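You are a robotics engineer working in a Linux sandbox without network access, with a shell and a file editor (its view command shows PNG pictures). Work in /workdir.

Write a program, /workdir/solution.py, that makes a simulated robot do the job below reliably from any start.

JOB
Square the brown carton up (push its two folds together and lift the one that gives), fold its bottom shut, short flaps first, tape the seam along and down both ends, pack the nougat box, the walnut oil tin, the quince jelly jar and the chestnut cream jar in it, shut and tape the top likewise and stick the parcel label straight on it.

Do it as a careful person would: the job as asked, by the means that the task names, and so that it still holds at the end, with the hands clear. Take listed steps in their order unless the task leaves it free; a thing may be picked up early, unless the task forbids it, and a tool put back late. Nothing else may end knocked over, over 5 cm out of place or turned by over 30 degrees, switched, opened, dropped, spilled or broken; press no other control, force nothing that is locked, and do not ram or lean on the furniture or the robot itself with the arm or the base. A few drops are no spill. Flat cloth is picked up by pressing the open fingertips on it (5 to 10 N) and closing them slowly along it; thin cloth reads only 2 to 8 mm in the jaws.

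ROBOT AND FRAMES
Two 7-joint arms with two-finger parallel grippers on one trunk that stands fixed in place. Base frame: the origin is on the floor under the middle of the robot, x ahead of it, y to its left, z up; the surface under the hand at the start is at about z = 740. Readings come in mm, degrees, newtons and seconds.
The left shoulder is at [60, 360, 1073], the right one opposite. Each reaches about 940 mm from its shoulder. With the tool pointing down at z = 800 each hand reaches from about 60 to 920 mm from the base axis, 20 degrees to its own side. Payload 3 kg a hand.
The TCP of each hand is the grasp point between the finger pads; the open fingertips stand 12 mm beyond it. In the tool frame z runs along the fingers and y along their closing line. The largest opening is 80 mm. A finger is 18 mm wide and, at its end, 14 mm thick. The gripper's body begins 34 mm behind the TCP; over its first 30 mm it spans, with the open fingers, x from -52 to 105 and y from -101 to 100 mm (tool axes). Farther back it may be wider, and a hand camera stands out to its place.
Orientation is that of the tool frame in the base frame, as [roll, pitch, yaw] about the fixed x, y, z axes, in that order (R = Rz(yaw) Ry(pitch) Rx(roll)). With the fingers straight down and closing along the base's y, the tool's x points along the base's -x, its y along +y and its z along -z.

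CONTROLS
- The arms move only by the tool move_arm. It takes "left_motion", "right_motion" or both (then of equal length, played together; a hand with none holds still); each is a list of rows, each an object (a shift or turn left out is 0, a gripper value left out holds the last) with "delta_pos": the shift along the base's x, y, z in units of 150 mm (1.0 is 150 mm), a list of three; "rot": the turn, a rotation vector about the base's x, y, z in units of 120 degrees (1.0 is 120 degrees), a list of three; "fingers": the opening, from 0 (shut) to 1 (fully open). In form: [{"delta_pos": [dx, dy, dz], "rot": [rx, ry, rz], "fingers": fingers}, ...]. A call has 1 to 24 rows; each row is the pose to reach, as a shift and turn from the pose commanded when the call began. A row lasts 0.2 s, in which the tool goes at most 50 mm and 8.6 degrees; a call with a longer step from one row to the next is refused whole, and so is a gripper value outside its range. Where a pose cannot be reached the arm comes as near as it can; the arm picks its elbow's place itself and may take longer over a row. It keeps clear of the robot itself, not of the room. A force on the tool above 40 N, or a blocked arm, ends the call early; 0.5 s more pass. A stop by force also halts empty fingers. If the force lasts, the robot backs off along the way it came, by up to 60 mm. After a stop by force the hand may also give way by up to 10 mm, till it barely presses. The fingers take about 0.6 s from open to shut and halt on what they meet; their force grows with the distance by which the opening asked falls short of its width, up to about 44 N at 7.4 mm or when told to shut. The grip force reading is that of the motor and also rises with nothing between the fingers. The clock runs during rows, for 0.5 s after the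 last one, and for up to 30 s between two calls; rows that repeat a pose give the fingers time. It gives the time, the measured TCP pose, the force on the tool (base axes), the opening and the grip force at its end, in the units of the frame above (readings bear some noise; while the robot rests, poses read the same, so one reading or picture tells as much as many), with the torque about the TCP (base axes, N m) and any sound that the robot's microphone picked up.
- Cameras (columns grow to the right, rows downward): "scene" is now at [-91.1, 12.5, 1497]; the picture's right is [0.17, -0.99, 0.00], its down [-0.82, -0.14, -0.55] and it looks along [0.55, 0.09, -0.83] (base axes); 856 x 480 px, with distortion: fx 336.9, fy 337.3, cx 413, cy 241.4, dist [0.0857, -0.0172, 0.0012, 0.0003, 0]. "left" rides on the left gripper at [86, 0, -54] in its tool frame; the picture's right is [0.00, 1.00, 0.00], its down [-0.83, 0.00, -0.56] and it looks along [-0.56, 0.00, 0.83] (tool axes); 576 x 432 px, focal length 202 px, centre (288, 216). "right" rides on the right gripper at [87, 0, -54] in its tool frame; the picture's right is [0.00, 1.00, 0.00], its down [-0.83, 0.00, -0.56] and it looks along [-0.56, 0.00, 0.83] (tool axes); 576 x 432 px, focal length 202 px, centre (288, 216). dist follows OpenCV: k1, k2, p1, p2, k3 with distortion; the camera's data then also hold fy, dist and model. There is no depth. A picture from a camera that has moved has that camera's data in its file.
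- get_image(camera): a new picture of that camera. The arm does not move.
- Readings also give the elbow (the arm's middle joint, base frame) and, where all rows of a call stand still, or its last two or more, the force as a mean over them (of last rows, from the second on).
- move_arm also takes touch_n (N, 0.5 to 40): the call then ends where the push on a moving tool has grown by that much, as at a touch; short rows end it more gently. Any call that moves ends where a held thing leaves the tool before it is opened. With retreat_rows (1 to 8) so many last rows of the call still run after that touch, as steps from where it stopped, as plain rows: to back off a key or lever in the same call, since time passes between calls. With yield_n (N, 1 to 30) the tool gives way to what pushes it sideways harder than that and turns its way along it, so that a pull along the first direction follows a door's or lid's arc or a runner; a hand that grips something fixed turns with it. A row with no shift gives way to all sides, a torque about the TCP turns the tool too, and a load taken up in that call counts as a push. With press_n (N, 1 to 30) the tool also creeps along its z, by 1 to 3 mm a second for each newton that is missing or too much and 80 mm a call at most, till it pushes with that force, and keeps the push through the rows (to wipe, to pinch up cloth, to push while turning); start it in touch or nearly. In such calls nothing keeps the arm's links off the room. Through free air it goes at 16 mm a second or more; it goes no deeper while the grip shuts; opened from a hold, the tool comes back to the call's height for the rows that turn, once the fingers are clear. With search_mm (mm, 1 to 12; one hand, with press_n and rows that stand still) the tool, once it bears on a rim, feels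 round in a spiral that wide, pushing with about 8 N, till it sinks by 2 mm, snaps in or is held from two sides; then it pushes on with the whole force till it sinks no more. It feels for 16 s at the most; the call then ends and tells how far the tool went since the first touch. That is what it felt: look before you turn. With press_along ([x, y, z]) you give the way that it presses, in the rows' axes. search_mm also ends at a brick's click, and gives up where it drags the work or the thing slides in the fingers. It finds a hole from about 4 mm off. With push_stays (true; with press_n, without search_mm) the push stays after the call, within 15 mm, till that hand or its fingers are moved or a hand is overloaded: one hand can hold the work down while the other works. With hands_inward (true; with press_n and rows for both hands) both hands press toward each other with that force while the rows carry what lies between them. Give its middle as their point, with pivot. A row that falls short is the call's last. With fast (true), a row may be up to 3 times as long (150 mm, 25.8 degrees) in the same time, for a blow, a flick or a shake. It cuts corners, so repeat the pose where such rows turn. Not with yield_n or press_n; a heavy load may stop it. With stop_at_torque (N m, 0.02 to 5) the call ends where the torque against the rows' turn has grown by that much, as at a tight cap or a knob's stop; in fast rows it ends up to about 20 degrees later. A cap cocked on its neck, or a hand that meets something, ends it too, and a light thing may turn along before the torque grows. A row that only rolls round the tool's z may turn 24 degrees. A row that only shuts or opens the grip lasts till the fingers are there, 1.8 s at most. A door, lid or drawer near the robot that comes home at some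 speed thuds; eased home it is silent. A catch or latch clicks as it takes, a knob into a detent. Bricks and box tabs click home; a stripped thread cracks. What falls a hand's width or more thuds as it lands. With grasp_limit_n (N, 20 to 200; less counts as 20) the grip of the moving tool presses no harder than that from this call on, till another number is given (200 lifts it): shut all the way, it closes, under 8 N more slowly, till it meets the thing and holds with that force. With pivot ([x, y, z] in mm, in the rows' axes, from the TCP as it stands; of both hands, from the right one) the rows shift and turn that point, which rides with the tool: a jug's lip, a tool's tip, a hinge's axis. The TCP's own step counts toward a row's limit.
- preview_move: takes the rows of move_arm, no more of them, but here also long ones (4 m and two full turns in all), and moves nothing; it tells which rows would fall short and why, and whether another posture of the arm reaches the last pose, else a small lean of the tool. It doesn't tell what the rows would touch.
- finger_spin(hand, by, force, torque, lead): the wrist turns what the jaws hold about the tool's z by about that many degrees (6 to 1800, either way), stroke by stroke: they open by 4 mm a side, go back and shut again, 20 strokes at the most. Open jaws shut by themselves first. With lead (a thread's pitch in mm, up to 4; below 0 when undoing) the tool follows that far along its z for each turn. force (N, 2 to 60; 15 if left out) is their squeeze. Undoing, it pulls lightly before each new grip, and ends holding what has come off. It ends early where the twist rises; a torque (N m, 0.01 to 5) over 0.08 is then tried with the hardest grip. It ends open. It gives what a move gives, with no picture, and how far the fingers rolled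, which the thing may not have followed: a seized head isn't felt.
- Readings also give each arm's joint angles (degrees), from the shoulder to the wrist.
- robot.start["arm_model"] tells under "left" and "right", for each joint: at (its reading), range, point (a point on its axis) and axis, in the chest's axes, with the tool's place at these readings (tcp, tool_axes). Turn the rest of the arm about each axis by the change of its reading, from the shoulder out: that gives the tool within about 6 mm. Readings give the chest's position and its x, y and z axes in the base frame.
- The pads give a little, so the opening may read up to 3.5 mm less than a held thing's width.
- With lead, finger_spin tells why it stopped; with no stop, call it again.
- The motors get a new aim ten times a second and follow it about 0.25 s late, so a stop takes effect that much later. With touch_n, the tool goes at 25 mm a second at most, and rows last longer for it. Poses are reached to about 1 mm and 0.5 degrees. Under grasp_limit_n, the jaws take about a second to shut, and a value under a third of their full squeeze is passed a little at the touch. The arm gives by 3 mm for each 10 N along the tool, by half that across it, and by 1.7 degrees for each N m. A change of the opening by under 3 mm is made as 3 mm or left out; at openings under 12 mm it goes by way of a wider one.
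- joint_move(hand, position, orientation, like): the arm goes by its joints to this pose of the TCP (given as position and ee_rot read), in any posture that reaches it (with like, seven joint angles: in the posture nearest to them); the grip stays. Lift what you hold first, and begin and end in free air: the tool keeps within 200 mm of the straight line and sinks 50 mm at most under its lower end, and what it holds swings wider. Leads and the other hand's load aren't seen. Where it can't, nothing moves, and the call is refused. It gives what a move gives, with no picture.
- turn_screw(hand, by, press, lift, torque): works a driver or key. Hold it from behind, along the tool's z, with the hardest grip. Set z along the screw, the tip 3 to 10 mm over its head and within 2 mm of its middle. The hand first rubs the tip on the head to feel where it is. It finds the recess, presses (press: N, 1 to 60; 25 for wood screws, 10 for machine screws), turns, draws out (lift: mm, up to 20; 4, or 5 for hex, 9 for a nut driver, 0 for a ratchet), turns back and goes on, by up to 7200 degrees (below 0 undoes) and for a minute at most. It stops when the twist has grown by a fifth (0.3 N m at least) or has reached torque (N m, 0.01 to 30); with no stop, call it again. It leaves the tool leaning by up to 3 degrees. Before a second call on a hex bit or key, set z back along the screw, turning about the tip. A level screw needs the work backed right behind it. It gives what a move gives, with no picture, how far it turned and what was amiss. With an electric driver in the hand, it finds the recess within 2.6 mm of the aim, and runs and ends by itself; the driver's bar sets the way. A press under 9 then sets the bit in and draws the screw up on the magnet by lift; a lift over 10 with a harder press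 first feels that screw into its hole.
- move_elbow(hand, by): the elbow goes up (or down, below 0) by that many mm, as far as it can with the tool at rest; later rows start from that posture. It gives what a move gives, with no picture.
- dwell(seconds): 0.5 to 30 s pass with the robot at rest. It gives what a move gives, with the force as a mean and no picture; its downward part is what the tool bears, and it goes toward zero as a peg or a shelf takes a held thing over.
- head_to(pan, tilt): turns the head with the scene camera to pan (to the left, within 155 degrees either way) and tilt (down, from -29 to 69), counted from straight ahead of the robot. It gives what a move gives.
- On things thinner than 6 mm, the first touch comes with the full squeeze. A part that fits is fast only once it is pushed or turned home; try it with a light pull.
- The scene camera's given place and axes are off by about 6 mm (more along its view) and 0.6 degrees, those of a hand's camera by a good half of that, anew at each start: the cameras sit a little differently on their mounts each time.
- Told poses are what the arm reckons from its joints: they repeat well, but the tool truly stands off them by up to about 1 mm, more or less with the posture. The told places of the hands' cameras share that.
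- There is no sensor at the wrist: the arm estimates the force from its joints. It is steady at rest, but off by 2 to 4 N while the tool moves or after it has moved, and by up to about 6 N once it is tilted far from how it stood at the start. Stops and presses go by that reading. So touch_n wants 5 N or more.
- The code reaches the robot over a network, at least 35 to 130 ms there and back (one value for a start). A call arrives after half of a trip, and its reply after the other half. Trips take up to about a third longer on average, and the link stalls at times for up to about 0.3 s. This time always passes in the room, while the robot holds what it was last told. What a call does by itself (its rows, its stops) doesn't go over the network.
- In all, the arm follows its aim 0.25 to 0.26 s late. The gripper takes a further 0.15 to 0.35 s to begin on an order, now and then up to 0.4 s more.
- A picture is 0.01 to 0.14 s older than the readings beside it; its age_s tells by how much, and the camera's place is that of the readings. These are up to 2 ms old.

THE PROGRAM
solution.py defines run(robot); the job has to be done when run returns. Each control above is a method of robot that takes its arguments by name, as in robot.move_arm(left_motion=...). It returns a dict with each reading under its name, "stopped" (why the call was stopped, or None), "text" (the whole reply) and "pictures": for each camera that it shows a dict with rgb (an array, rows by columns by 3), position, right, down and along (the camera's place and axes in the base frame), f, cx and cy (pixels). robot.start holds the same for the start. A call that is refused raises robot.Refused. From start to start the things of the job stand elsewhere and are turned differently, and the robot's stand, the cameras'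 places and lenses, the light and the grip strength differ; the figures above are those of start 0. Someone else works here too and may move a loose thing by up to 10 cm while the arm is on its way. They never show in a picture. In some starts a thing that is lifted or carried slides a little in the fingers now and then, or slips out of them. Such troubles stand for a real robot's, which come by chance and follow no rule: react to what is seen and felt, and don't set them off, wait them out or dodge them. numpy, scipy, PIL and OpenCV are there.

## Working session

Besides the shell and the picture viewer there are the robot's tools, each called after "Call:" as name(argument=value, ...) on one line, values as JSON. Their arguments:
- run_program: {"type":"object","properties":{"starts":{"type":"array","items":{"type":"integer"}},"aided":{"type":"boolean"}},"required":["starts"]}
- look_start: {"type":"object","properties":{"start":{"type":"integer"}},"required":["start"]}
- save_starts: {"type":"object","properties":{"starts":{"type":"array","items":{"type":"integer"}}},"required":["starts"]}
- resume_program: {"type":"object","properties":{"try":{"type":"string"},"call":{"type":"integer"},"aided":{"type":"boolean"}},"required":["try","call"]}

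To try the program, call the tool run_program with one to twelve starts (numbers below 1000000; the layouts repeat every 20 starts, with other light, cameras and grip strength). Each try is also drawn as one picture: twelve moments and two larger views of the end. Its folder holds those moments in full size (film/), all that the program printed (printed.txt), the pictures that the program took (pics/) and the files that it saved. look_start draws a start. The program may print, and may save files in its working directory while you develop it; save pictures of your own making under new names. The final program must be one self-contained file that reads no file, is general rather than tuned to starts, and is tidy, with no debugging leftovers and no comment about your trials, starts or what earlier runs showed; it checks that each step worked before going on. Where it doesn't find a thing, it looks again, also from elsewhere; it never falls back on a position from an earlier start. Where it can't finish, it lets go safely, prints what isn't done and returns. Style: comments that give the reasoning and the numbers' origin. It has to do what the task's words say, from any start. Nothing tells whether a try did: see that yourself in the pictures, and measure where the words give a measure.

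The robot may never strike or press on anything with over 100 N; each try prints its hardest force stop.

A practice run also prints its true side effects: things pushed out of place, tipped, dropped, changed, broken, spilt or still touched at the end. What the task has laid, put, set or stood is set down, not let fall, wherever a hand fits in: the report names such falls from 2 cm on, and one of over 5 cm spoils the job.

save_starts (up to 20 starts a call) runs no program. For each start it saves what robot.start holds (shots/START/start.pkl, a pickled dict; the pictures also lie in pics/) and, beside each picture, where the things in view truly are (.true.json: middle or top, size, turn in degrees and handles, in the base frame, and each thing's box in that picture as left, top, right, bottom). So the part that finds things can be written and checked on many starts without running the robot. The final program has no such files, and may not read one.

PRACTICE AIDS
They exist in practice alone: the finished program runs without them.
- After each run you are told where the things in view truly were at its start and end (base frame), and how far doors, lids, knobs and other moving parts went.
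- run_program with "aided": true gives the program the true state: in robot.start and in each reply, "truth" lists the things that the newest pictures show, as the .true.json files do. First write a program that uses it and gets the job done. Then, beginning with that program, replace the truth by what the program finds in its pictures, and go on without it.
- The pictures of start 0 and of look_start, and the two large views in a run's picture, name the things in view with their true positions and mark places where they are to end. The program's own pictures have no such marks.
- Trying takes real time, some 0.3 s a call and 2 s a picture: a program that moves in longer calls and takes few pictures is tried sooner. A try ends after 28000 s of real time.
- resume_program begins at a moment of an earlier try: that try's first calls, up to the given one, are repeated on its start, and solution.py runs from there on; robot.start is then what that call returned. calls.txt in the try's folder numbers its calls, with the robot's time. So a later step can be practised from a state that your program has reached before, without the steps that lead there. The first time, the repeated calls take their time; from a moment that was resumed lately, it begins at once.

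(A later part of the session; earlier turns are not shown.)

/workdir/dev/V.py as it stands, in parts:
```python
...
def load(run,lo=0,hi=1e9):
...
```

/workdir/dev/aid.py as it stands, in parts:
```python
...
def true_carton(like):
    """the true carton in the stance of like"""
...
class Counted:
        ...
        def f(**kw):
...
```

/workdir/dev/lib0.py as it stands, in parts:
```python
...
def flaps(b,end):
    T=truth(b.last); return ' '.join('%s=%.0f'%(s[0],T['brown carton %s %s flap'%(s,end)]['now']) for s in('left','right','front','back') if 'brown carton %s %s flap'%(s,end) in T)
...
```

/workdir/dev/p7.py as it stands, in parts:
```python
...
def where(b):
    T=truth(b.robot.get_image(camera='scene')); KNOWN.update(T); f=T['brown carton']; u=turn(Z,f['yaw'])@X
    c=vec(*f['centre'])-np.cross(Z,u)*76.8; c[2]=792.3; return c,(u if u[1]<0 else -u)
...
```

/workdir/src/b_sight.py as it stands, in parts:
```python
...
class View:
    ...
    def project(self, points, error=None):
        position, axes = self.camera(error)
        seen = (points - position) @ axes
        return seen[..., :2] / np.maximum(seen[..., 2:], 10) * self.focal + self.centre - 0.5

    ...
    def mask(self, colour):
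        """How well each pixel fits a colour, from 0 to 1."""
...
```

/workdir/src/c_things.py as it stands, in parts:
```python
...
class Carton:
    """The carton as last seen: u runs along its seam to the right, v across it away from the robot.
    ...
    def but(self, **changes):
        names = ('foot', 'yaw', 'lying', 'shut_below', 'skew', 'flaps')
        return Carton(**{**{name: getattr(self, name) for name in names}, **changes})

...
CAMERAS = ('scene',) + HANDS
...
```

Call:
run_program(starts=[19,6,4,8], aided=true)

```text
start 19: the program ran to its end; ended at 40 s after 24 calls; force stops 0; side effects: pc nougat on the floor; pc nougat was dropped, not set down; picture: runs/087_start19/film.png
truly, at the start (base frame, mm): brown carton middle [682.0, -180.0, 742.0], turned -85.0 degrees; nougat box middle [628.0, 192.0, 757.0], turned -124.0 degrees; brown carton inside top [638.0, -184.0, 818.0], turned -85.0 degrees; walnut oil tin middle [710.0, -11.0, 773.0], turned 135.0 degrees; quince jelly jar middle [561.0, 6.0, 771.0], turned -175.0 degrees; chestnut cream jar middle [623.0, 78.0, 771.0], turned 85.0 degrees; parcel label middle [737.0, 149.0, 815.0], turned -97.0 degrees; brown carton front bottom flap middle [594.0, -188.0, 742.0], turned to 0.0 degrees (shut 90.0, open 0.0); brown carton left bottom flap middle [594.0, -152.0, 748.0], turned to 0.0 degrees (shut 90.0, open 0.0); brown carton back bottom flap middle [607.0, -337.0, 751.0], turned to 0.0 degrees (shut 90.0, open 0.0); label feeder middle [774.0, 144.0, 777.0], turned -97.0 degrees; brown carton left wall middle [679.0, -145.0, 748.0], turned to 2.0 degrees (shut 90.0, open 0.0); brown carton back wall middle [696.0, -329.0, 751.0], turned to 178.0 degrees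 (shut 90.0, open 0.0); brown carton left top flap middle [764.0, -137.0, 748.0], turned to 0.0 degrees (shut 90.0, open 0.0); brown carton front top flap middle [771.0, -172.0, 742.0], turned to 0.0 degrees (shut 90.0, open 0.0); brown carton back top flap middle [784.0, -321.0, 751.0], turned to 0.0 degrees (shut 90.0, open 0.0)
truly, at the end (base frame, mm): brown carton middle [682.0, -180.0, 742.0], turned -85.0 degrees; nougat box middle [263.0, 273.0, 17.0], turned -170.0 degrees; brown carton inside top [638.0, -184.0, 818.0], turned -85.0 degrees; walnut oil tin middle [710.0, -11.0, 773.0], turned 135.0 degrees; quince jelly jar middle [561.0, 6.0, 771.0], turned -175.0 degrees; chestnut cream jar middle [623.0, 78.0, 771.0], turned 85.0 degrees; parcel label middle [737.0, 149.0, 815.0], turned -97.0 degrees; label feeder middle [774.0, 144.0, 777.0], turned -97.0 degrees; brown carton left bottom flap middle [594.0, -152.0, 748.0], turned to 0.0 degrees (shut 90.0, open 0.0); brown carton left wall middle [679.0, -145.0, 748.0], turned to 2.0 degrees (shut 90.0, open 0.0); brown carton front bottom flap middle [594.0, -188.0, 742.0], turned to 0.0 degrees (shut 90.0, open 0.0); brown carton left top flap middle [764.0, -137.0, 748.0], turned to 0.0 degrees (shut 90.0, open 0.0)
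truly, parts that move: brown carton front bottom flap turns from 90 (shut) to 0 (open) degrees: 0 at the start, 0 to 0 on the way, 0 at the end; brown carton left bottom flap turns from 90 (shut) to 0 (open) degrees: 0 at the start, 0 to 0 on the way, 0 at the end; brown carton back bottom flap turns from 90 (shut) to 0 (open) degrees: 0 at the start, 0 to 0 on the way, 0 at the end; brown carton left wall turns from 90 (shut) to 0 (open) degrees: 2 at the start, 2 to 2 on the way, 2 at the end; brown carton back wall turns from 90 (shut) to 0 (open) degrees: 178 at the start, 178 to 178 on the way, 178 at the end; brown carton left top flap turns from 90 (shut) to 0 (open) degrees: 0 at the start, 0 to 0 on the way, 0 at the end; brown carton front top flap turns from 90 (shut) to 0 (open) degrees: 0 at the start, 0 to 0 on the way, 0 at the end; brown carton back top flap turns from 90 (shut) to 0 (open) degrees: 0 at the start, 0 to 0 on the way, 0 at the end

start 6: the program ran to its end; ended at 73 s after 54 calls; force stops 2, the hardest at 40 N; side effects: none; picture: runs/087_start6/film.png
truly, at the start (base frame, mm): brown carton middle [485.0, -125.0, 742.0], turned -90.0 degrees; nougat box middle [549.0, 222.0, 757.0], turned -14.0 degrees; brown carton inside top [440.0, -125.0, 818.0], turned -90.0 degrees; walnut oil tin middle [487.0, 105.0, 773.0], turned -118.0 degrees; quince jelly jar middle [373.0, 29.0, 771.0], turned -16.0 degrees; chestnut cream jar middle [436.0, 193.0, 771.0], turned 61.0 degrees; parcel label middle [593.0, 110.0, 815.0], turned -90.0 degrees; brown carton back top flap middle [574.0, -275.0, 751.0], turned to 0.0 degrees (shut 90.0, open 0.0); brown carton back wall middle [485.0, -275.0, 751.0],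 turned to 178.0 degrees (shut 90.0, open 0.0); label feeder middle [631.0, 110.0, 777.0], turned -90.0 degrees; leaflet middle [834.0, -200.0, 873.0], turned -90.0 degrees; brown carton front top flap middle [574.0, -125.0, 742.0], turned to 0.0 degrees (shut 90.0, open 0.0); brown carton left top flap middle [570.0, -90.0, 748.0], turned to 0.0 degrees (shut 90.0, open 0.0); brown carton back bottom flap middle [396.0, -275.0, 751.0], turned to 0.0 degrees (shut 90.0, open 0.0); brown carton left wall middle [485.0, -90.0, 748.0], turned to 2.0 degrees (shut 90.0, open 0.0); red tape gun middle [514.0, -526.0, 769.0], turned 10.0 degrees
truly, at the end (base frame, mm): brown carton middle [485.0, -125.0, 742.0], turned -90.0 degrees; nougat box middle [547.0, 222.0, 757.0], turned -14.0 degrees; brown carton inside top [440.0, -125.0, 818.0], turned -90.0 degrees; walnut oil tin middle [487.0, 105.0, 773.0], turned -118.0 degrees; quince jelly jar middle [373.0, 29.0, 771.0], turned -16.0 degrees; chestnut cream jar middle [436.0, 193.0, 771.0], turned 61.0 degrees; parcel label middle [593.0, 110.0, 815.0], turned -90.0 degrees; label feeder middle [631.0, 110.0, 777.0], turned -90.0 degrees; brown carton left wall middle [485.0, -90.0, 748.0], turned to 2.0 degrees (shut 90.0, open 0.0); brown carton left top flap middle [570.0, -90.0, 748.0], turned to 0.0 degrees (shut 90.0, open 0.0); brown carton left bottom flap middle [400.0, -90.0, 748.0], turned to 0.0 degrees (shut 90.0, open 0.0); brown carton front top flap middle [574.0, -125.0, 742.0], turned to 0.0 degrees (shut 90.0, open 0.0); brown carton front bottom flap middle [396.0, -125.0, 742.0], turned to 0.0 degrees (shut 90.0, open 0.0); red tape gun middle [514.0, -526.0, 769.0], turned 10.0 degrees
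truly, parts that move: brown carton back top flap turns from 90 (shut) to 0 (open) degrees: 0 at the start, 0 to 0 on the way, 0 at the end; brown carton back wall turns from 90 (shut) to 0 (open) degrees: 178 at the start, 178 to 178 on the way, 178 at the end; brown carton front top flap turns from 90 (shut) to 0 (open) degrees: 0 at the start, 0 to 0 on the way, 0 at the end; brown carton left top flap turns from 90 (shut) to 0 (open) degrees: 0 at the start, 0 to 0 on the way, 0 at the end; brown carton back bottom flap turns from 90 (shut) to 0 (open) degrees: 0 at the start, 0 to 0 on the way, 0 at the end; brown carton left wall turns from 90 (shut) to 0 (open) degrees: 2 at the start, 2 to 2 on the way, 2 at the end; brown carton front bottom flap turns from 90 (shut) to 0 (open) degrees: 0 at the start, 0 to 0 on the way, 0 at the end; brown carton left bottom flap turns from 90 (shut) to 0 (open) degrees: 0 at the start, 0 to 0 on the way, 0 at the end

start 4: the program ran to its end; ended at 25 s after 10 calls; force stops 0; side effects: none; picture: runs/087_start4/film.png
truly, at the start (base frame, mm): brown carton middle [385.0, -75.0, 742.0], turned -90.0 degrees; nougat box middle [411.0, 174.0, 757.0], turned -61.0 degrees; brown carton inside top [340.0, -75.0, 818.0], turned -90.0 degrees; walnut oil tin middle [371.0, 79.0, 773.0], turned -101.0 degrees; quince jelly jar middle [264.0, 184.0, 771.0], turned 156.0 degrees; chestnut cream jar middle [355.0, 313.0, 771.0], turned -39.0 degrees; parcel label middle [493.0, 160.0, 815.0], turned -90.0 degrees; leaflet middle [734.0, -150.0, 873.0], turned -90.0 degrees; brown carton back top flap middle [474.0, -225.0, 751.0], turned to 0.0 degrees (shut 90.0, open 0.0); brown carton front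 top flap middle [474.0, -75.0, 742.0], turned to 0.0 degrees (shut 90.0, open 0.0); label feeder middle [531.0, 160.0, 777.0], turned -90.0 degrees; brown carton left top flap middle [470.0, -40.0, 748.0], turned to 0.0 degrees (shut 90.0, open 0.0); brown carton back wall middle [385.0, -225.0, 751.0], turned to 178.0 degrees (shut 90.0, open 0.0); brown carton left wall middle [385.0, -40.0, 748.0], turned to 2.0 degrees (shut 90.0, open 0.0)
truly, at the end (base frame, mm): brown carton middle [385.0, -75.0, 742.0], turned -90.0 degrees; nougat box middle [411.0, 174.0, 757.0], turned -61.0 degrees; brown carton inside top [340.0, -75.0, 818.0], turned -90.0 degrees; walnut oil tin middle [371.0, 79.0, 773.0], turned -101.0 degrees; quince jelly jar middle [264.0, 184.0, 771.0], turned 156.0 degrees; chestnut cream jar middle [355.0, 313.0, 771.0], turned -39.0 degrees; parcel label middle [493.0, 160.0, 815.0], turned -90.0 degrees; red tape gun middle [414.0, -476.0, 769.0], turned 10.0 degrees
truly, parts that move: brown carton back top flap turns from 90 (shut) to 0 (open) degrees: 0 at the start, 0 to 0 on the way, 0 at the end; brown carton front top flap turns from 90 (shut) to 0 (open) degrees: 0 at the start, 0 to 0 on the way, 0 at the end; brown carton left top flap turns from 90 (shut) to 0 (open) degrees: 0 at the start, 0 to 0 on the way, 0 at the end; brown carton back wall turns from 90 (shut) to 0 (open) degrees: 178 at the start, 178 to 178 on the way, 178 at the end; brown carton left wall turns from 90 (shut) to 0 (open) degrees: 2 at the start, 2 to 2 on the way, 2 at the end

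start 8: the program ran to its end; ended at 71 s after 54 calls; force stops 0; side effects: none; picture: runs/087_start8/film.png
truly, at the start (base frame, mm): brown carton middle [558.0, -106.0, 742.0], turned -74.0 degrees; nougat box middle [417.0, 208.0, 757.0], turned -9.0 degrees; brown carton inside top [515.0, -118.0, 818.0], turned -74.0 degrees; walnut oil tin middle [427.0, 12.0, 773.0], turned -22.0 degrees; quince jelly jar middle [473.0, 93.0, 771.0], turned 105.0 degrees; chestnut cream jar middle [363.0, 110.0, 771.0], turned 141.0 degrees; parcel label middle [587.0, 123.0, 815.0], turned -93.0 degrees; brown carton back top flap middle [684.0, -226.0, 751.0], turned to 0.0 degrees (shut 90.0, open 0.0); leaflet middle [867.0, -241.0, 873.0], turned -81.0 degrees; brown carton back wall middle [598.0, -250.0, 751.0], turned to 178.0 degrees (shut 90.0, open 0.0); label feeder middle [625.0, 121.0, 777.0], turned -93.0 degrees; brown carton back bottom flap middle [513.0, -274.0, 751.0], turned to 0.0 degrees (shut 90.0, open 0.0); brown carton front top flap middle [643.0, -82.0, 742.0], turned to 0.0 degrees (shut 90.0, open 0.0); brown carton left top flap middle [630.0, -49.0, 748.0], turned to 0.0 degrees (shut 90.0, open 0.0); brown carton left wall middle [548.0, -72.0, 748.0], turned to 2.0 degrees (shut 90.0, open 0.0); brown carton front bottom flap middle [472.0, -130.0, 742.0], turned to 0.0 degrees (shut 90.0, open 0.0)
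truly, at the end (base frame, mm): brown carton middle [558.0, -106.0, 742.0], turned -74.0 degrees; nougat box middle [415.0, 209.0, 757.0], turned -9.0 degrees; brown carton inside top [515.0, -118.0, 818.0], turned -74.0 degrees; walnut oil tin middle [427.0, 12.0, 773.0], turned -22.0 degrees; quince jelly jar middle [473.0, 93.0, 771.0], turned 105.0 degrees; chestnut cream jar middle [363.0, 110.0, 771.0], turned 141.0 degrees; parcel label middle [587.0, 123.0, 815.0], turned -93.0 degrees; label feeder middle [625.0, 121.0, 777.0], turned -93.0 degrees; brown carton left bottom flap middle [466.0, -95.0, 748.0], turned to 0.0 degrees (shut 90.0, open 0.0); brown carton left wall middle [548.0, -72.0, 748.0], turned to 2.0 degrees (shut 90.0, open 0.0); brown carton front bottom flap middle [472.0, -130.0, 742.0], turned to 0.0 degrees (shut 90.0, open 0.0); brown carton left top flap middle [630.0, -49.0, 748.0], turned to 0.0 degrees (shut 90.0, open 0.0); brown carton front top flap middle [643.0, -82.0, 742.0], turned to 0.0 degrees (shut 90.0, open 0.0); red tape gun middle [551.0, -580.0, 769.0], turned 6.0 degrees
truly, parts that move: brown carton back top flap turns from 90 (shut) to 0 (open) degrees: 0 at the start, 0 to 0 on the way, 0 at the end; brown carton back wall turns from 90 (shut) to 0 (open) degrees: 178 at the start, 178 to 178 on the way, 178 at the end; brown carton back bottom flap turns from 90 (shut) to 0 (open) degrees: 0 at the start, 0 to 0 on the way, 0 at the end; brown carton front top flap turns from 90 (shut) to 0 (open) degrees: 0 at the start, 0 to 0 on the way, 0 at the end; brown carton left top flap turns from 90 (shut) to 0 (open) degrees: 0 at the start, 0 to 0 on the way, 0 at the end; brown carton left wall turns from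 90 (shut) to 0 (open) degrees: 2 at the start, 2 to 2 on the way, 2 at the end; brown carton front bottom flap turns from 90 (shut) to 0 (open) degrees: 0 at the start, 0 to 0 on the way, 0 at the end; brown carton left bottom flap turns from 90 (shut) to 0 (open) degrees: 0 at the start, 0 to 0 on the way, 0 at the end
```

```bash
cd /workdir && for s in 19 6 4 8; do echo "# $s"; grep -v "plan\|best" runs/087_start$s/log.txt | cut -c1-200 | tail -16; done
```

```text
# 19
  aside nougat box
  slide [-150.    0.    0.]
  #22 heard: thud
Traceback (most recent call last):
  File "solution.py", line 1922, in run
    raise Cramped('neither arm finds a way')
<run_path>.Cramped: neither arm finds a way

# 6
44.5 20 (44.9, 1.9) 44.9 2.1 [741.0, 808.0] 26
44 20 (44.6, 2.3) 44.6 2.4 [762.0, 806.0] 7
  #25 STOP stopped in row 1 (left hand): the held thing left the tool; the commanded pose is now the measured one
  #29 STOP stopped in row 3 (left hand): the force on the tool passed its limit at 40 N (the readings are from after the stop); the commanded pose is now the mea
stopped in row 3 (left hand): the force on the tool passed its limit at 40 N (the readings are from after the stop); the commanded pose is now the measured one
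43.5 20 (53.6, 0.1) 42.6 0.1 [740.0, 774.0] 0
  #35 STOP stopped in row 3 (left hand): the force on the tool passed its limit at 40 N (the readings are from after the stop); the commanded pose is now the mea
stopped in row 3 (left hand): the force on the tool passed its limit at 40 N (the readings are from after the stop); the commanded pose is now the measured one
43 20 (42.6, 0.0) 42.6 0.0 [740.0, 774.0] 0
0 20 (0.0, 6.5) 0.0 6.7 [740.0, 774.0] 0
0 25 (0.0, 17.6) 0.0 18.1 [740.0, 774.0] 0
0 30 (0.0, 13.2) 0.0 13.2 [740.0, 774.0] 0
# 4
  aside nougat box
neither arm finds a way
Traceback (most recent call last):
  File "solution.py", line 1922, in run
    raise Cramped('neither arm finds a way')
<run_path>.Cramped: neither arm finds a way

# 8
44.5 20 (44.7, 2.5) 44.7 2.4 [768.0, 805.0] 2
44 20 (44.7, 3.2) 44.7 2.6 [770.0, 804.0] 0
  #25 STOP stopped in row 1 (left hand): the held thing left the tool; the commanded pose is now the measured one
43.5 20 (43.3, 0.1) 43.7 1.5 [740.0, 807.0] 25
43 20 (43.7, 2.6) 43.7 3.0 [740.0, 811.0] 29
0 20 (42.2, 20.2) 42.2 19.9 [770.0, 804.0] 0
0 25 (42.2, 20.2) 42.2 20.7 [770.0, 804.0] 0
0 30 (41.6, 29.0) 41.6 28.3 [770.0, 804.0] 0
```

```bash
cd /workdir && python3 - <<'E'
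import re,glob
for d in sorted(glob.glob('runs/086*'))+['runs/084_start6']:
    print('#',d); act=''
    for l in open(d+'/log.txt'):
        if l.startswith('ACT'): act=' '.join(l.split()[-2:])
        m=re.match(r'  carton \[(.*?)\] (\S+) (\S+) ERR \[(.*)\] (\S+) (\S+) \[(.*)\]',l)
        if m:
            e=[float(x) for x in m[7].split()]; f=[float(x) for x in m[1].split()][4:]
            if max(map(abs,e))>10: print(act,[round(x) for x in f],'err',[round(x) for x in e],m[2],m[3])
E
grep -h "    tape" runs/086*/log.txt runs/084*/log.txt | awk '{$1=""; print}' | tr -d '[].' | awk '{printf "%s %s/%s/%s/%s c%s | ",substr($1,1,1),$2,$3,$4,$5,$6} NR%8==0{print ""}'
```

```text
# runs/086_start1
fold_long #262 [47, 85, 39, 7] err [-2, -2, -5, -80] 0.86 0.79
go_on #293 [48, 86, 45, 77] err [0, -1, 1, -10] 0.86 0.83
go_on #315 [8, 82, 56, 76] err [-82, -8, -34, -14] 0.89 0.69
go_on #383 [87, 81, 57, 90] err [-3, -8, -33, 0] 0.89 0.72
go_on #452 [87, 82, 57, 90] err [-3, -8, -33, 0] 0.91 0.73
go_on #521 [86, 82, 56, 90] err [-4, -8, -34, 0] 0.91 0.73
go_on #587 [87, 82, 57, 90] err [-3, -8, -33, 0] 0.91 0.72
go_on #655 [86, 82, 57, 90] err [-4, -8, -33, 0] 0.91 0.73
go_on #723 [86, 82, 57, 90] err [-4, -8, -33, 0] 0.91 0.71
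go_on #792 [87, 82, 57, 90] err [-3, -7, -33, 0] 0.91 0.7
go_on #861 [86, 82, 57, 90] err [-4, -7, -33, 0] 0.91 0.71
go_on #927 [88, 83, 57, 90] err [-2, -7, -33, 0] 0.9 0.74
# runs/086_start19
go_on #226 [12, 1, 4, 1] err [12, 1, 4, 1] 0.74 0.92
go_on #402 [-91, 84, 90, 85] err [-180, -5, 0, -5] 0.75 0.69
go_on #422 [91, 84, 91, -94] err [1, -6, 2, -183] 0.56 0.74
go_on #442 [91, 84, 92, -10] err [1, -5, 2, -100] 0.72 0.74
go_on #552 [-2, 1, 1, 2] err [-92, 1, 0, 2] 0.74 0.7
fold_short #852 [-17, 61, -26, 68] err [0, 4, -2, 11] 0.78 0.89
go_on #1006 [-95, 83, 92, 88] err [-185, -6, 2, -1] 0.75 0.63
go_on #1026 [92, 91, 91, -83] err [2, 1, 2, -173] 0.65 0.7
# runs/086_start4
go_on #148 [12, 2, 2, -1] err [12, 2, 2, -1] 0.74 0.88
fold_short #168 [-3, 79, 0, 57] err [-2, 23, 2, 1] 0.87 0.89
go_on #322 [58, 85, 91, 64] err [-32, -5, 1, -26] 0.81 0.74
go_on #362 [92, 74, 92, 80] err [2, -16, 2, -10] 0.85 0.81
go_on #382 [87, 73, 87, 90] err [-3, -17, -3, 0] 0.87 0.75
fold_short #777 [-12, 88, -24, 95] err [-1, 32, 0, 39] 0.76 0.91
go_on #842 [43, 62, 40, 89] err [0, -24, 2, 3] 0.71 0.82
go_on #953 [93, 49, 51, 89] err [3, -41, -39, 0] 0.8 0.76
go_on #973 [92, 47, 50, 89] err [2, -42, -39, 0] 0.8 0.78
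go_on #981 [93, 47, 52, 89] err [3, -43, -38, 0] 0.8 0.78
go_on #989 [92, 47, 46, 89] err [2, -43, -44, 0] 0.8 0.77
go_on #997 [92, 47, 51, 89] err [2, -42, -39, 0] 0.79 0.76
go_on #1005 [92, 47, 50, 89] err [2, -43, -40, 0] 0.8 0.78
go_on #1013 [87, 48, 50, 89] err [-3, -42, -39, 0] 0.8 0.76
go_on #1021 [93, 47, 50, 89] err [3, -42, -40, 0] 0.8 0.77
# runs/084_start6
go_on #332 [-15, 83, 74, 44] err [-105, -7, -16, -46] 0.67 0.26
go_on #477 [2, 1, -2, 1] err [-88, 1, -3, 1] 0.95 0.93
fold_short #729 [-14, 69, -26, 67] err [-1, 13, 1, 10] 0.79 0.89
r 8/10/14/32 c10 | r 5/8/16/32 c10 | r 5/9/14/34 c10 | r 6/9/14/28 c10 | r 6/9/14/33 c10 | r 4/8/13/30 c10 | r 3/8/14/32 c10 | r 5/9/17/34 c10 | 
r 5/8/15/32 c10 | r 6/7/13/29 c10 | r 36/38/40/43 c10 | r 49/50/51/54 c10 | s -3/-2/-1/4 c10 | l -1/-1/-0/1 c10 | r -1/-1/-1/37 c09 | s -1/-1/0/1 c10 | 
l -2/-1/-1/1 c10 | r -2/-1/0/21 c08 | s 68/69/70/77 c10 | l 54/56/57/62 c10 | r -19/-2/53/73 c02 | s 66/70/72/76 c10 | l 59/60/61/63 c10 | r -29/50/52/69 c08 | 
r 36/39/40/44 c10 | r 49/51/52/55 c10 | r 36/37/38/41 c10 | r 50/51/52/53 c10 | s -2/-1/-1/4 c10 | l -2/-1/-1/1 c10 | r -2/-1/-1/2 c10 | s -3/-1/-1/1 c10 | 
l -2/-1/-1/0 c10 | r -2/-1/-0/1 c10 | s 67/68/70/74 c10 | l 60/61/62/65 c10 | r 54/56/57/59 c10 | s 66/67/70/75 c10 | l 58/58/59/61 c10 | r 52/53/54/60 c10 | 
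r 35/37/38/42 c10 | r 40/45/46/49 c10 | r 35/37/42/52 c10 | r 43/44/44/47 c10 | s -2/-2/-1/4 c10 | l -2/-1/0/1 c10 | r -1/-1/-1/17 c09 | s -4/-1/-1/1 c10 | 
l -2/-1/0/1 c10 | r -1/-0/17/22 c03 | s 66/66/68/71 c10 | l 57/57/59/61 c10 | r 27/51/59/74 c04 | s 68/68/69/74 c10 | l 55/58/59/62 c10 | r -14/53/55/70 c08 | 
r 36/38/42/51 c10 | r 42/43/44/47 c10 | r 35/38/42/50 c10 | r 37/39/41/42 c10 | s -2/-2/-1/1 c10 | l -2/-1/-0/1 c10 | r -2/-1/-1/0 c10 | s -1/-1/-0/1 c10 | 
l -3/-2/-2/-0 c10 | r -1/-1/-0/7 c10 | s 67/67/68/70 c10 | l 58/60/60/63 c10 | r 58/59/62/64 c10 | s 65/66/67/70 c10 | l 57/59/60/62 c10 | r 59/60/61/63 c10 | 
s 64/66/67/72 c10 | l 58/59/60/63 c10 | r 58/59/61/66 c10 | s 64/65/67/71 c10 | l 57/59/61/63 c10 | r 58/59/61/64 c10 | s 65/66/68/71 c10 | l 58/59/61/64 c10 | 
r 57/60/61/65 c10 | s 64/66/67/71 c10 | l 57/59/61/64 c10 | r 59/61/62/66 c10 | s 65/66/67/71 c10 | l 55/58/60/61 c10 | r 59/60/62/66 c10 | r 35/37/41/47 c10 | 
r 39/40/41/43 c10 | s -2/-2/-1/1 c10 | l -1/-1/-1/1 c10 | r -1/-1/-0/19 c09 | s -2/-2/-1/-0 c10 | l -1/-1/-0/0 c10 | r -5/-1/-1/0 c10 | s 68/68/69/72 c10 | 
l 57/58/59/61 c10 | r 50/52/53/75 c09 | r 35/38/41/44 c10 | r 40/41/43/45 c10 | r 36/38/41/46 c10 | r 29/30/31/33 c10 | s -2/-1/-1/-0 c10 | l -1/-1/-0/1 c10 | 
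r -1/-1/-0/1 c10 | s -2/-2/-1/0 c10 | l -1/-1/-1/-0 c10 | r -1/-1/-0/7 c10 | s 67/68/69/73 c10 | l 57/58/59/63 c10 | r 53/53/54/64 c10 | r 34/37/38/44 c10 | 
r 29/31/32/33 c10 | 
```

```bash
cd /workdir && dev/rs && cat > dev/flaps.py <<'E'
exec(open('/workdir/dev/V.py').read())
import itertools
cases=[]
for run in ('086_start1/','086_start19','086_start4','084'):
    d=run.rstrip('/')
    g=glob.glob; glob.glob=lambda p:[x for x in g(p) if not(run.endswith('/') and 'start19' in x)]
    V=load(d); glob.glob=g
    logs=[l for l in open([x for x in sorted(g('/workdir/runs/%s*'%d))][0]+'/log.txt')]
    last=None
    for i in range(len(V)-2):
        if [v.name for v in V[i:i+3]]!=list(CAMERAS) or V[i+2].n-V[i].n!=4: continue
        KNOWN.clear(); KNOWN.update(V[i+2].truth); f=KNOWN['brown carton']
        if abs(f['tilt']-90)>10: continue
        shut=f['centre'][2]<830
        t=true_carton(Carton((0,0),-60,False,shut))
        key=tuple(np.round(t.flaps/8))+(round(t.yaw/20),)
        if min(t.flaps)>87 or key==last: continue
        last=key
        # agreement tables: per flap and angle, (sum of mask, count)
        A=np.arange(-90,91,6); T=np.zeros((4,len(A),2))
        for k in range(4):
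            for j,a in enumerate(A):
                parts=t.but(flaps=np.where(np.arange(4)==k,a,t.flaps)).parts()
                for v in V[i:i+3]:
                    filled=np.zeros(v.clear.shape,np.uint8)
                    for part in parts: cv2.fillConvexPoly(filled,cv2.convexHull(np.int32(np.round(v.project(part)*8))),1,shift=3)
                    T[k,j]+=((v.mask('card')*v.clear)[filled>0].sum(),v.clear[filled>0].sum())
        cases.append((d,V[i].n,t.flaps,T))
pickle.dump(cases,open('/tmp/flaps.pkl','wb'))
E
python3 dev/flaps.py && python3 - <<'E'
import pickle,numpy as np
C=pickle.load(open('/tmp/flaps.pkl','rb')); A=np.arange(-90,91,6)
print(len(C))
for thr in (0.5,0.6,0.7,0.8):
  for prior in (0.7,2,4):
    bad=[];miss=[]
    for d,n,t,T in C:
        for k in range(4):
            m=2*(T[k,:,0]-thr*T[k,:,1])
            a=A[np.argmax(m-prior*abs(A-t[k]))]
            if abs(a-t[k])>12: bad.append((d[-2:],n,k,int(t[k]),int(a)))
            # expected wrongly
            w={0:(42,-49),1:(56,)}[k%2] if abs(t[k])<8 else (0,)
            for e in w:
                a=A[np.argmax(m-prior*abs(A-e))]
                if abs(a-t[k])>14 and t[k]<80: miss.append((k,int(t[k]),int(a)))
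    print(thr,prior,len(bad),bad[:5],'| miss',len(miss),miss[:7])
E
```

```text
35
0.5 0.7 11 [('t1', 288, 3, 86, 6), ('19', 617, 0, -49, -72), ('19', 881, 1, 56, 90), ('19', 881, 3, 56, 84), ('t4', 198, 1, 56, 72)] | miss 12 [(1, 56, 30), (0, 0, 18), (0, -49, -72), (1, 56, 90), (3, 56, 84), (0, 0, 18), (1, 56, 72)]
0.5 2 3 [('t1', 288, 3, 86, 6), ('19', 617, 0, -49, -66), ('t4', 773, 0, -10, 12)] | miss 9 [(1, 56, 30), (3, 55, 24), (0, 0, 42), (0, -49, -66), (0, 0, 18), (0, 0, 42), (0, 0, 42)]
0.5 4 2 [('t1', 288, 3, 86, 6), ('19', 617, 0, -49, -66)] | miss 13 [(0, 0, 42), (3, 0, 54), (1, 56, 30), (3, 55, 12), (0, 48, 12), (0, 0, 42), (0, 0, 42)]
0.6 0.7 11 [('t1', 288, 3, 86, 6), ('19', 276, 1, 56, 72), ('19', 881, 1, 56, 90), ('19', 881, 3, 56, 90), ('t4', 198, 1, 56, 72)] | miss 16 [(0, 0, 42), (1, 56, 30), (0, 0, 18), (1, 56, 72), (1, 56, 90), (3, 56, 90), (0, 0, 18)]
0.6 2 3 [('t1', 288, 3, 86, 6), ('t4', 773, 0, -10, 12), ('84', 759, 3, 56, 84)] | miss 8 [(0, 0, 42), (1, 56, 30), (0, 0, 42), (0, 0, 18), (0, 0, 42), (0, 0, 42), (0, -10, 12)]
0.6 4 1 [('t4', 773, 0, -10, 12)] | miss 12 [(0, 0, 42), (3, 0, 54), (1, 56, 30), (3, 55, 12), (0, 48, 12), (0, 0, 42), (0, 0, 42)]
0.7 0.7 17 [('19', 276, 1, 56, 72), ('19', 881, 1, 56, 90), ('19', 881, 3, 56, 90), ('t4', 198, 1, 56, 72), ('t4', 228, 2, 43, 90)] | miss 22 [(0, 0, 42), (1, 56, 30), (1, 56, 72), (1, 56, 90), (3, 56, 90), (1, 56, 72), (2, 43, 90)]
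0.7 2 7 [('t4', 228, 2, 43, 90), ('t4', 773, 0, -10, 12), ('t4', 807, 1, 56, 90), ('t4', 807, 3, 56, 90), ('84', 759, 1, 56, 90)] | miss 17 [(0, 0, 42), (3, 0, 90), (1, 56, 30), (0, 48, 12), (0, 0, 18), (0, 0, 42), (2, 43, 90)]
0.7 4 2 [('t4', 228, 2, 43, 90), ('t4', 773, 0, -10, 12)] | miss 14 [(0, 0, 42), (3, 0, 54), (1, 56, 30), (3, 55, 6), (0, 48, 6), (0, 0, 42), (0, 0, 42)]
0.8 0.7 31 [('t1', 215, 2, 0, 48), ('t1', 258, 2, -1, 90), ('19', 276, 1, 56, 72), ('19', 306, 2, 44, 90), ('19', 848, 0, -17, 36)] | miss 44 [(0, 0, 42), (2, 0, 48), (2, 0, 48), (1, 56, 30), (2, -1, 90), (2, -1, 90), (0, 48, 6)]
0.8 2 24 [('t1', 215, 2, 0, 36), ('t1', 258, 2, -1, 24), ('19', 306, 2, 44, 90), ('19', 848, 0, -17, 24), ('19', 881, 1, 56, 90)] | miss 40 [(0, 0, 42), (2, 0, 42), (2, 0, 36), (3, 0, 90), (1, 56, 30), (2, -1, 90), (2, -1, 24)]
0.8 4 9 [('t1', 215, 2, 0, 30), ('t1', 258, 2, -1, 24), ('t4', 164, 2, 0, 42), ('t4', 228, 2, 43, 90), ('t4', 504, 2, 0, 36)] | miss 28 [(0, 0, 42), (2, 0, 42), (2, 0, 30), (3, 0, 54), (1, 56, 30), (2, -1, 42), (2, -1, 24)]
```

```bash
cd /workdir && cat dev/dry.py; awk '/== 8/,0' runs/086_start19*/log.txt | grep -v check | cut -c1-170 | head -30; awk '/== 5/,/ACT pack/' runs/086_start4*/log.txt | grep -v check | cut -c1-250 | head -30
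```

```text
"""kinematics-only stand-in for the robot: dry.py starts..."""
import sys,pickle,os,inspect,time
os.makedirs('/tmp/dry/%d'%os.getpid(),exist_ok=True); os.chdir('/tmp/dry/%d'%os.getpid())
exec(open('/workdir/solution.py').read())
LAY=pickle.load(open('/workdir/dev/layouts.pkl','rb')); OUT=[]; S={}
def caller():
    return next((f.function for f in inspect.stack(0) if (f.function in Job.__dict__ or f.function=='bend') and f.function not in('take','best','carry')),'?')
def note(*a):
    if a[0]=='  plan':
        if len(a)<3 or a[2][0]<3: OUT.append('%s:%s %s'%(caller()+str(next(f.lineno for f in inspect.stack(0) if f.function==caller())),a[1][0],a[2][0] if len(a)>2 else 'NONE'))
    elif a[0]=='  stroke' and os.environ.get('WHY'): OUT.append(str(a[1:]))
    elif a[0]=='  best' and a[2]<5: OUT.append('%s:best%d=%d'%(caller(),a[1],a[2]))
    elif a[0] in('station','tape at','  aside','  slide','TROUBLE','GAVE UP','TROUBLE gun') or 'Trace' in str(a[0]) or 'Error' in str(a[0]): OUT.append(' '.join(str(x[:2].round()) if isinstance(x,np.ndarray) else str(x) for x in a[:3]))
print=lambda *a:None
class Dry:
    class Refused(Exception): pass
    def __init__(s,n):
        s.start=pickle.load(open(f'/workdir/shots/{n}/start.pkl','rb'))
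        s.arm={h:Arm(s.start,h,{}) for h in HANDS}; s.q={h:np.radians([s.start[h+'_joint angles']]) for h in HANDS}
        s.cmd={h:(np.array(s.start[h+'_position']),Rotation.from_euler('xyz',s.start[h+'_ee_rot'],degrees=True).as_matrix()) for h in HANDS}
        s.w={h:80 for h in HANDS}; s.hits={}; s.log=[]; s.swings=0
    def rep(s,text=''):
        r=dict(s.start,text=text,stopped=None)
        for h in HANDS:
            r[h+'_position']=list(s.cmd[h][0]); r[h+'_ee_rot']=list(Rotation.from_matrix(s.cmd[h][1]).as_euler('xyz',degrees=True)); r[h+'_joint angles']=list(np.degrees(s.q[h][0])); r[h+'_gripper_width']=s.w[h]
        return r
    def move_arm(s,**kw):
        t=''
        for h in HANDS:
            p0,R0=s.cmd[h]
            for row in kw.get(h+'_motion',[]):
                s.cmd[h]=(p0+150*np.array(row.get('delta_pos',[0,0,0])),Rotation.from_rotvec(120*np.array(row.get('rot',[0,0,0.])),degrees=True).as_matrix()@R0)
                s.q[h],miss=s.arm[h].solve(s.q[h],s.cmd[h],4)
                if miss[0]>2: t='%s out of reach in %s %s'%(h,[(f.function,f.lineno) for f in inspect.stack(0)[3:6]],np.degrees(s.q[h][0]).round())
                if os.environ.get('TRACE') and caller() in os.environ['TRACE'].split(','): s.log.append('%s %s %s %s %.0f'%(caller(),h[0],s.cmd[h][0].round(),np.degrees(s.q[h][0]).round(),miss[0]))
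                if miss[0]>2 and s.log: sys.stdout.write('\n'.join(s.log[-int(os.environ.get('N',60))::3])+'\n'); os._exit(sys.stdout.flush() or 0)
                if 'fingers' in row:
                    s.w[h]=80*row['fingers'] or 22*any(f.function=='take' for f in inspect.stack(0))
                if s.cmd[h][0][2]<1100:
                    P=hand_points(s.w[h])@s.cmd[h][1].T+s.cmd[h][0]
                    if os.environ.get('EXT') and 'job' in S and S['job'].station is not None:
                        Q=(P-S['job'].station)[P[:,2]<825]
                        if len(Q): E=S.setdefault('ext',{}).setdefault(caller(),[999,-999,999,-999]); E[:]=min(E[0],Q[:,0].min()),max(E[1],Q[:,0].max()),min(E[2],Q[:,1].min()),max(E[3],Q[:,1].max())
                    for n,b in S['things'].items():
                        d=b.distance(P).min()
                        if d<2 and not(caller() in('stow','move_good','move_gun','set_gun_down','lay_strip','stick_label') and b.distance(s.cmd[h][0][None])[0]<80):
                            k=caller()+'/'+n[:4]; s.hits[k]=min(s.hits.get(k,9),round(d))
        return s.rep(t)
    def joint_move(s,hand,position,orientation,like):
        if s.w[hand]==22: OUT.append('loaded swing in '+caller())
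        s.cmd[hand]=(np.array(position),Rotation.from_euler('xyz',orientation,degrees=True).as_matrix()); s.q[hand]=np.radians([like]); return s.rep()
    def __getattr__(s,k): return lambda **kw:s.rep()
def survey(e):
    L=S['L']; e.table=Block((0,0,0),(720,1400,2000)).put(L['table'],0); S['things']=e.things
    L.setdefault(LEAFLET,(L['table']+X*140,-90))
    for n in KINDS: e.things[n]=KINDS[n].body.put(*L[n])
    e.rig.park(*HANDS); return Carton(*L['flat'],lying=True,skew=2)
def carton(e,*g):
    e.overview(g[0].foot); return g[0]
Eyes.survey=survey; Eyes.carton=carton; Eyes.view=lambda e,n:None; Eyes.spot=lambda *a,**k:True; Eyes.find=lambda e,n,v:e.things[n]; Eyes.gun_in_hand=lambda e,g:np.zeros(3)
Eyes.taped=lambda e,views,*a:S['tape'][-1] if views is e.views else len(views)>0 or OUT.append('no glance at tab')
def wrapm(name,after):
    f=getattr(Job,name)
    def g(job,*a): r=f(job,*a); after(job,*a); return r
    g.__name__=name; setattr(Job,name,g)
wrapm('lay_strip',lambda j,c:S['tape'].update({1:1}))
wrapm('shift',lambda j,c,f,y:y<-180 and j.expected[0].yaw>c.yaw and S['tape'].update({1:S['tape'][-1],-1:S['tape'][1]}))
wrapm('tape',lambda j:S['tape'].update({1:0,-1:0}))
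wrapm('stick_label',lambda j,c:S.update(label=1))
wrapm('set_gun_down',lambda j,p,g:g is CARRY_GRIP and OUT.append('gun %s %.0f'%(j.things[GUN].foot[:2].round(),j.things[GUN].yaw)))
_carry=Job.carry
def carry(j,name,choose):
    got=[]
    def ch(t): got.append(choose(t)); return got[-1]
    _carry(j,name,ch); w=got[-1][2]; t=j.things[name]; j.things[name]=KINDS[name].body.put(t.foot+w[-1][0]-w[0][0],t.yaw)
Job.carry=carry
def why(rig,hand,rows,others):
    arm=rig.arms[hand]; q=arm.postures(rows[0],rig.joints(hand))
    if not len(q): return 'unreachable start %s'%rows[0][0]
    j,r,trail=arm.follow(q,rows,others); ease=np.minimum(j,r); k=ease.argmax(); T=trail[k]; prev=np.vstack([q[k],T[:-1]])
    terms={}
    for i,(p,o) in enumerate(zip(rows,others)):
        x=T[i:i+1]; m=np.degrees(np.minimum(x-arm.limits[:,0],arm.limits[:,1]-x))[0]; m[3]=min(m[3]+8,(np.degrees(x[0,3])-33)/2)
        e0=arm.ease(x,None)[1][0]; e1=arm.ease(x,o)[1][0]
        t={'j%d'%(m.argmin()+1):m.min(),'miss':40-20*arm.solve(prev[i:i+1],p,2)[1][0],'jump':55-np.degrees(np.abs(x-prev[i]).max())}
        if e0<m.min()-.01: t['room']=e0
        if e1<min(e0,m.min())-.01: t['other']=e1
        n=min(t,key=t.get); terms[i]=(t[n],n)
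    i=next(i for i in terms if terms[i][0]<=max(0,min(v[0] for v in terms.values()))+.01)
    return '%s %.0f row %d/%d at %s q %s'%(terms[i][1],ease[k],i,len(rows),rows[i][0].round(),np.degrees(T[i]).round())
_prep=Rig.prepare
def prep(rig,fingers=None,loaded=False,but=None,**ways):
    if os.environ.get('WHY'):
        rig.rise(*ways); rows=rig.rows_for(ways); C=rig.choices(rows,loaded)
        for h,p in C.items():
            if not p or p[0][0]<3: len([o for o in OUT if 'WHY' in o])<3 and OUT.append('\n   WHY %s %s %s\n'%(caller(),h,why(rig,h,rows[h],rig.arms['right'].obstacle(C['right'][0][2]) if h=='left' and len(C)>1 else rig.standing_by(h,len(rows[h])))))
    return _prep(rig,fingers,loaded,but,**ways)
Rig.prepare=prep
def feel(rig,hand,d,n,far): rig.slide(hand,d*far*.7); return far*.7
Rig.feel=feel
search=lambda *a:(np.zeros(3),0,S['label'])
save_job=lambda j,k:S.update(job=j); tr=gun_truth=good_truth=label_truth=lambda *a:None
for n in map(int,sys.argv[1:]):
    S.update(L=LAY[n],tape={1:0,-1:0},label=0,things={}); OUT.clear(); d=Dry(n); t=time.time(); run(d)
    sys.stdout.write('%d (%.0fs): %s | HITS %s\n'%(n,time.time()-t,'; '.join(dict.fromkeys(OUT)),d.hits)); sys.stdout.flush()
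    if os.environ.get('EXT'): sys.stdout.write(str({k:np.round(v) for k,v in S['ext'].items()})+'\n')
== 8 stick the label on #1136 2291s
  label [ 9.1 95.3  0. ] 30.0 0.02
ACT stick the label on stick_label #1136
  plan right (34, True, array([-32., -25.,  -6., 135.,  -3.,  70., -36.]))
  plan left (25, True, array([14., 20.,  6., 83., -2., 77., 20.]))
  spot label feeder [761.  145.9 -96.5] 0.68 0.99 ERR [-0.7  0.4] 0.5
  best 1 11
  plan left (11, False, array([  15.,   -2.,   -3.,  126.,  -82.,    5., -185.]))
    label pinched [739.0, 149.0, 824.0] -97.0 0 [815.0, 832.0] [ 2. -1.  4.]
    label drawn [640.0, 160.0, 836.0] -97.0 42 [807.0, 866.0] [ 1. -2. -2.]
  best 1 25
  plan left (25, False, array([114.,  57., -90., 101.,  90.,  55.,  37.]))
  refused
  refused
  refused
  refused
  refused
  refused
  refused
  refused
  refused
  refused
  refused
TROUBLE stick the label on the left arm finds no way to this step
  plan right (34, True, array([-14., -15.,  -1., 127.,  -0.,  69., -15.]))
  plan left (34, True, array([ 20.,  -8.,   8., 119.,   1.,  69.,  27.]))
  carton [ 584.4 -183.8  -55.8   89.7   84.6   89.8   88.4   90.7] 0.77 0.73 ERR [-0.1  1.7] 0.2 0.1 [-5.3  0.1 -1.4  1. ]
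     #1160 (89.6, [648.0, -142.0, 792.0], -56.0, 90) f90 r90 b90 l90 / f90 r90 b90 l90 L [ 0. -2. -0.] R [-1.  1.  0.]
  label [-60.9 -50.5   0. ] -6.0 0.05
ACT stick the label on stick_label #1160
== 5 pack the goods #508 917s
ACT bend the long flaps bend #508
  plan left (34, False, array([-31., -31.,   0., 140.,   0.,  71., -31.]))
  plan right (34, True, array([-21., -26., -15., 135.,  -7.,  70., -32.]))
  best 2 10
  plan right (26, True, array([ -8., -24.,   7., 134.,   3.,  69.,  -3.]))
  plan left (10, False, array([ 41.,  -1.,  -1., 116.,   6.,  46., -55.]))
    bent #522 (89.8, [407.0, -250.0, 793.0], 90.0, 90) f90 r90 b90 l90 / f1 r-0 b-103 l-0 L [3. 3. 7.] R [ 2. -0. 10.]
TROUBLE bend the long flaps left hand out of reach, approached as far as the arm can: row 2 (row 2: the arm would meet the other arm; short by 7.0 mm and 1.0 degrees)
  plan right (34, True, array([-16., -28., -11., 138.,  -5.,  70., -24.]))
  plan left (34, False, array([ 41., -15.,  -0., 127.,  -0.,  69.,  41.]))
  carton [ 485.1 -251.   -90.1   90.3   -0.3    0.3  -50.7   -2.8] 0.76 0.88 ERR [ 2.1 -0.7] -0.1 0.5 [-1.2  0.7  0.8 -2.8]
     #539 (89.8, [406.0, -251.0, 793.0], 90.0, 90) f90 r90 b90 l90 / f1 r-0 b-52 l-0 L [-2. -1. -0.] R [1. 0. 1.]
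ACT bend the long flaps bend #539
  plan left (34, False, array([-31., -31.,   0., 140.,   0.,  71., -31.]))
  plan right (34, True, array([-19., -26., -17., 135.,  -8.,  70., -31.]))
  best 2 13
  plan right (26, True, array([ -6., -24.,   5., 134.,   2.,  69.,  -2.]))
  plan left (13, False, array([ 71.,  -8., -26., 121.,   8.,  56., -50.]))
    bent #553 (89.8, [408.0, -252.0, 792.0], 90.0, 90) f90 r90 b90 l90 / f-98 r-0 b-51 l0 L [-5.  6.  9.] R [-2. -1. 12.]
  plan right (34, True, array([-16., -28., -11., 138.,  -5.,  70., -24.]))
  plan left (34, True, array([ 57., -16., -14., 127.,  -4.,  69.,  45.]))
  carton [ 485.6 -252.4  -90.3   90.1  -50.     0.8  -50.6   -2.5] 0.83 0.88 ERR [ 1.8 -0.9] -0.3 0.3 [-1.1  0.6  0.8 -2.5]
     #567 (89.8, [407.0, -251.0, 793.0], 90.0, 90) f90 r90 b90 l90 / f-49 r-0 b-51 l0 L [-2.  2. -0.] R [-0. -0.  0.]
ACT pack the nougat box <lambda> #567
```

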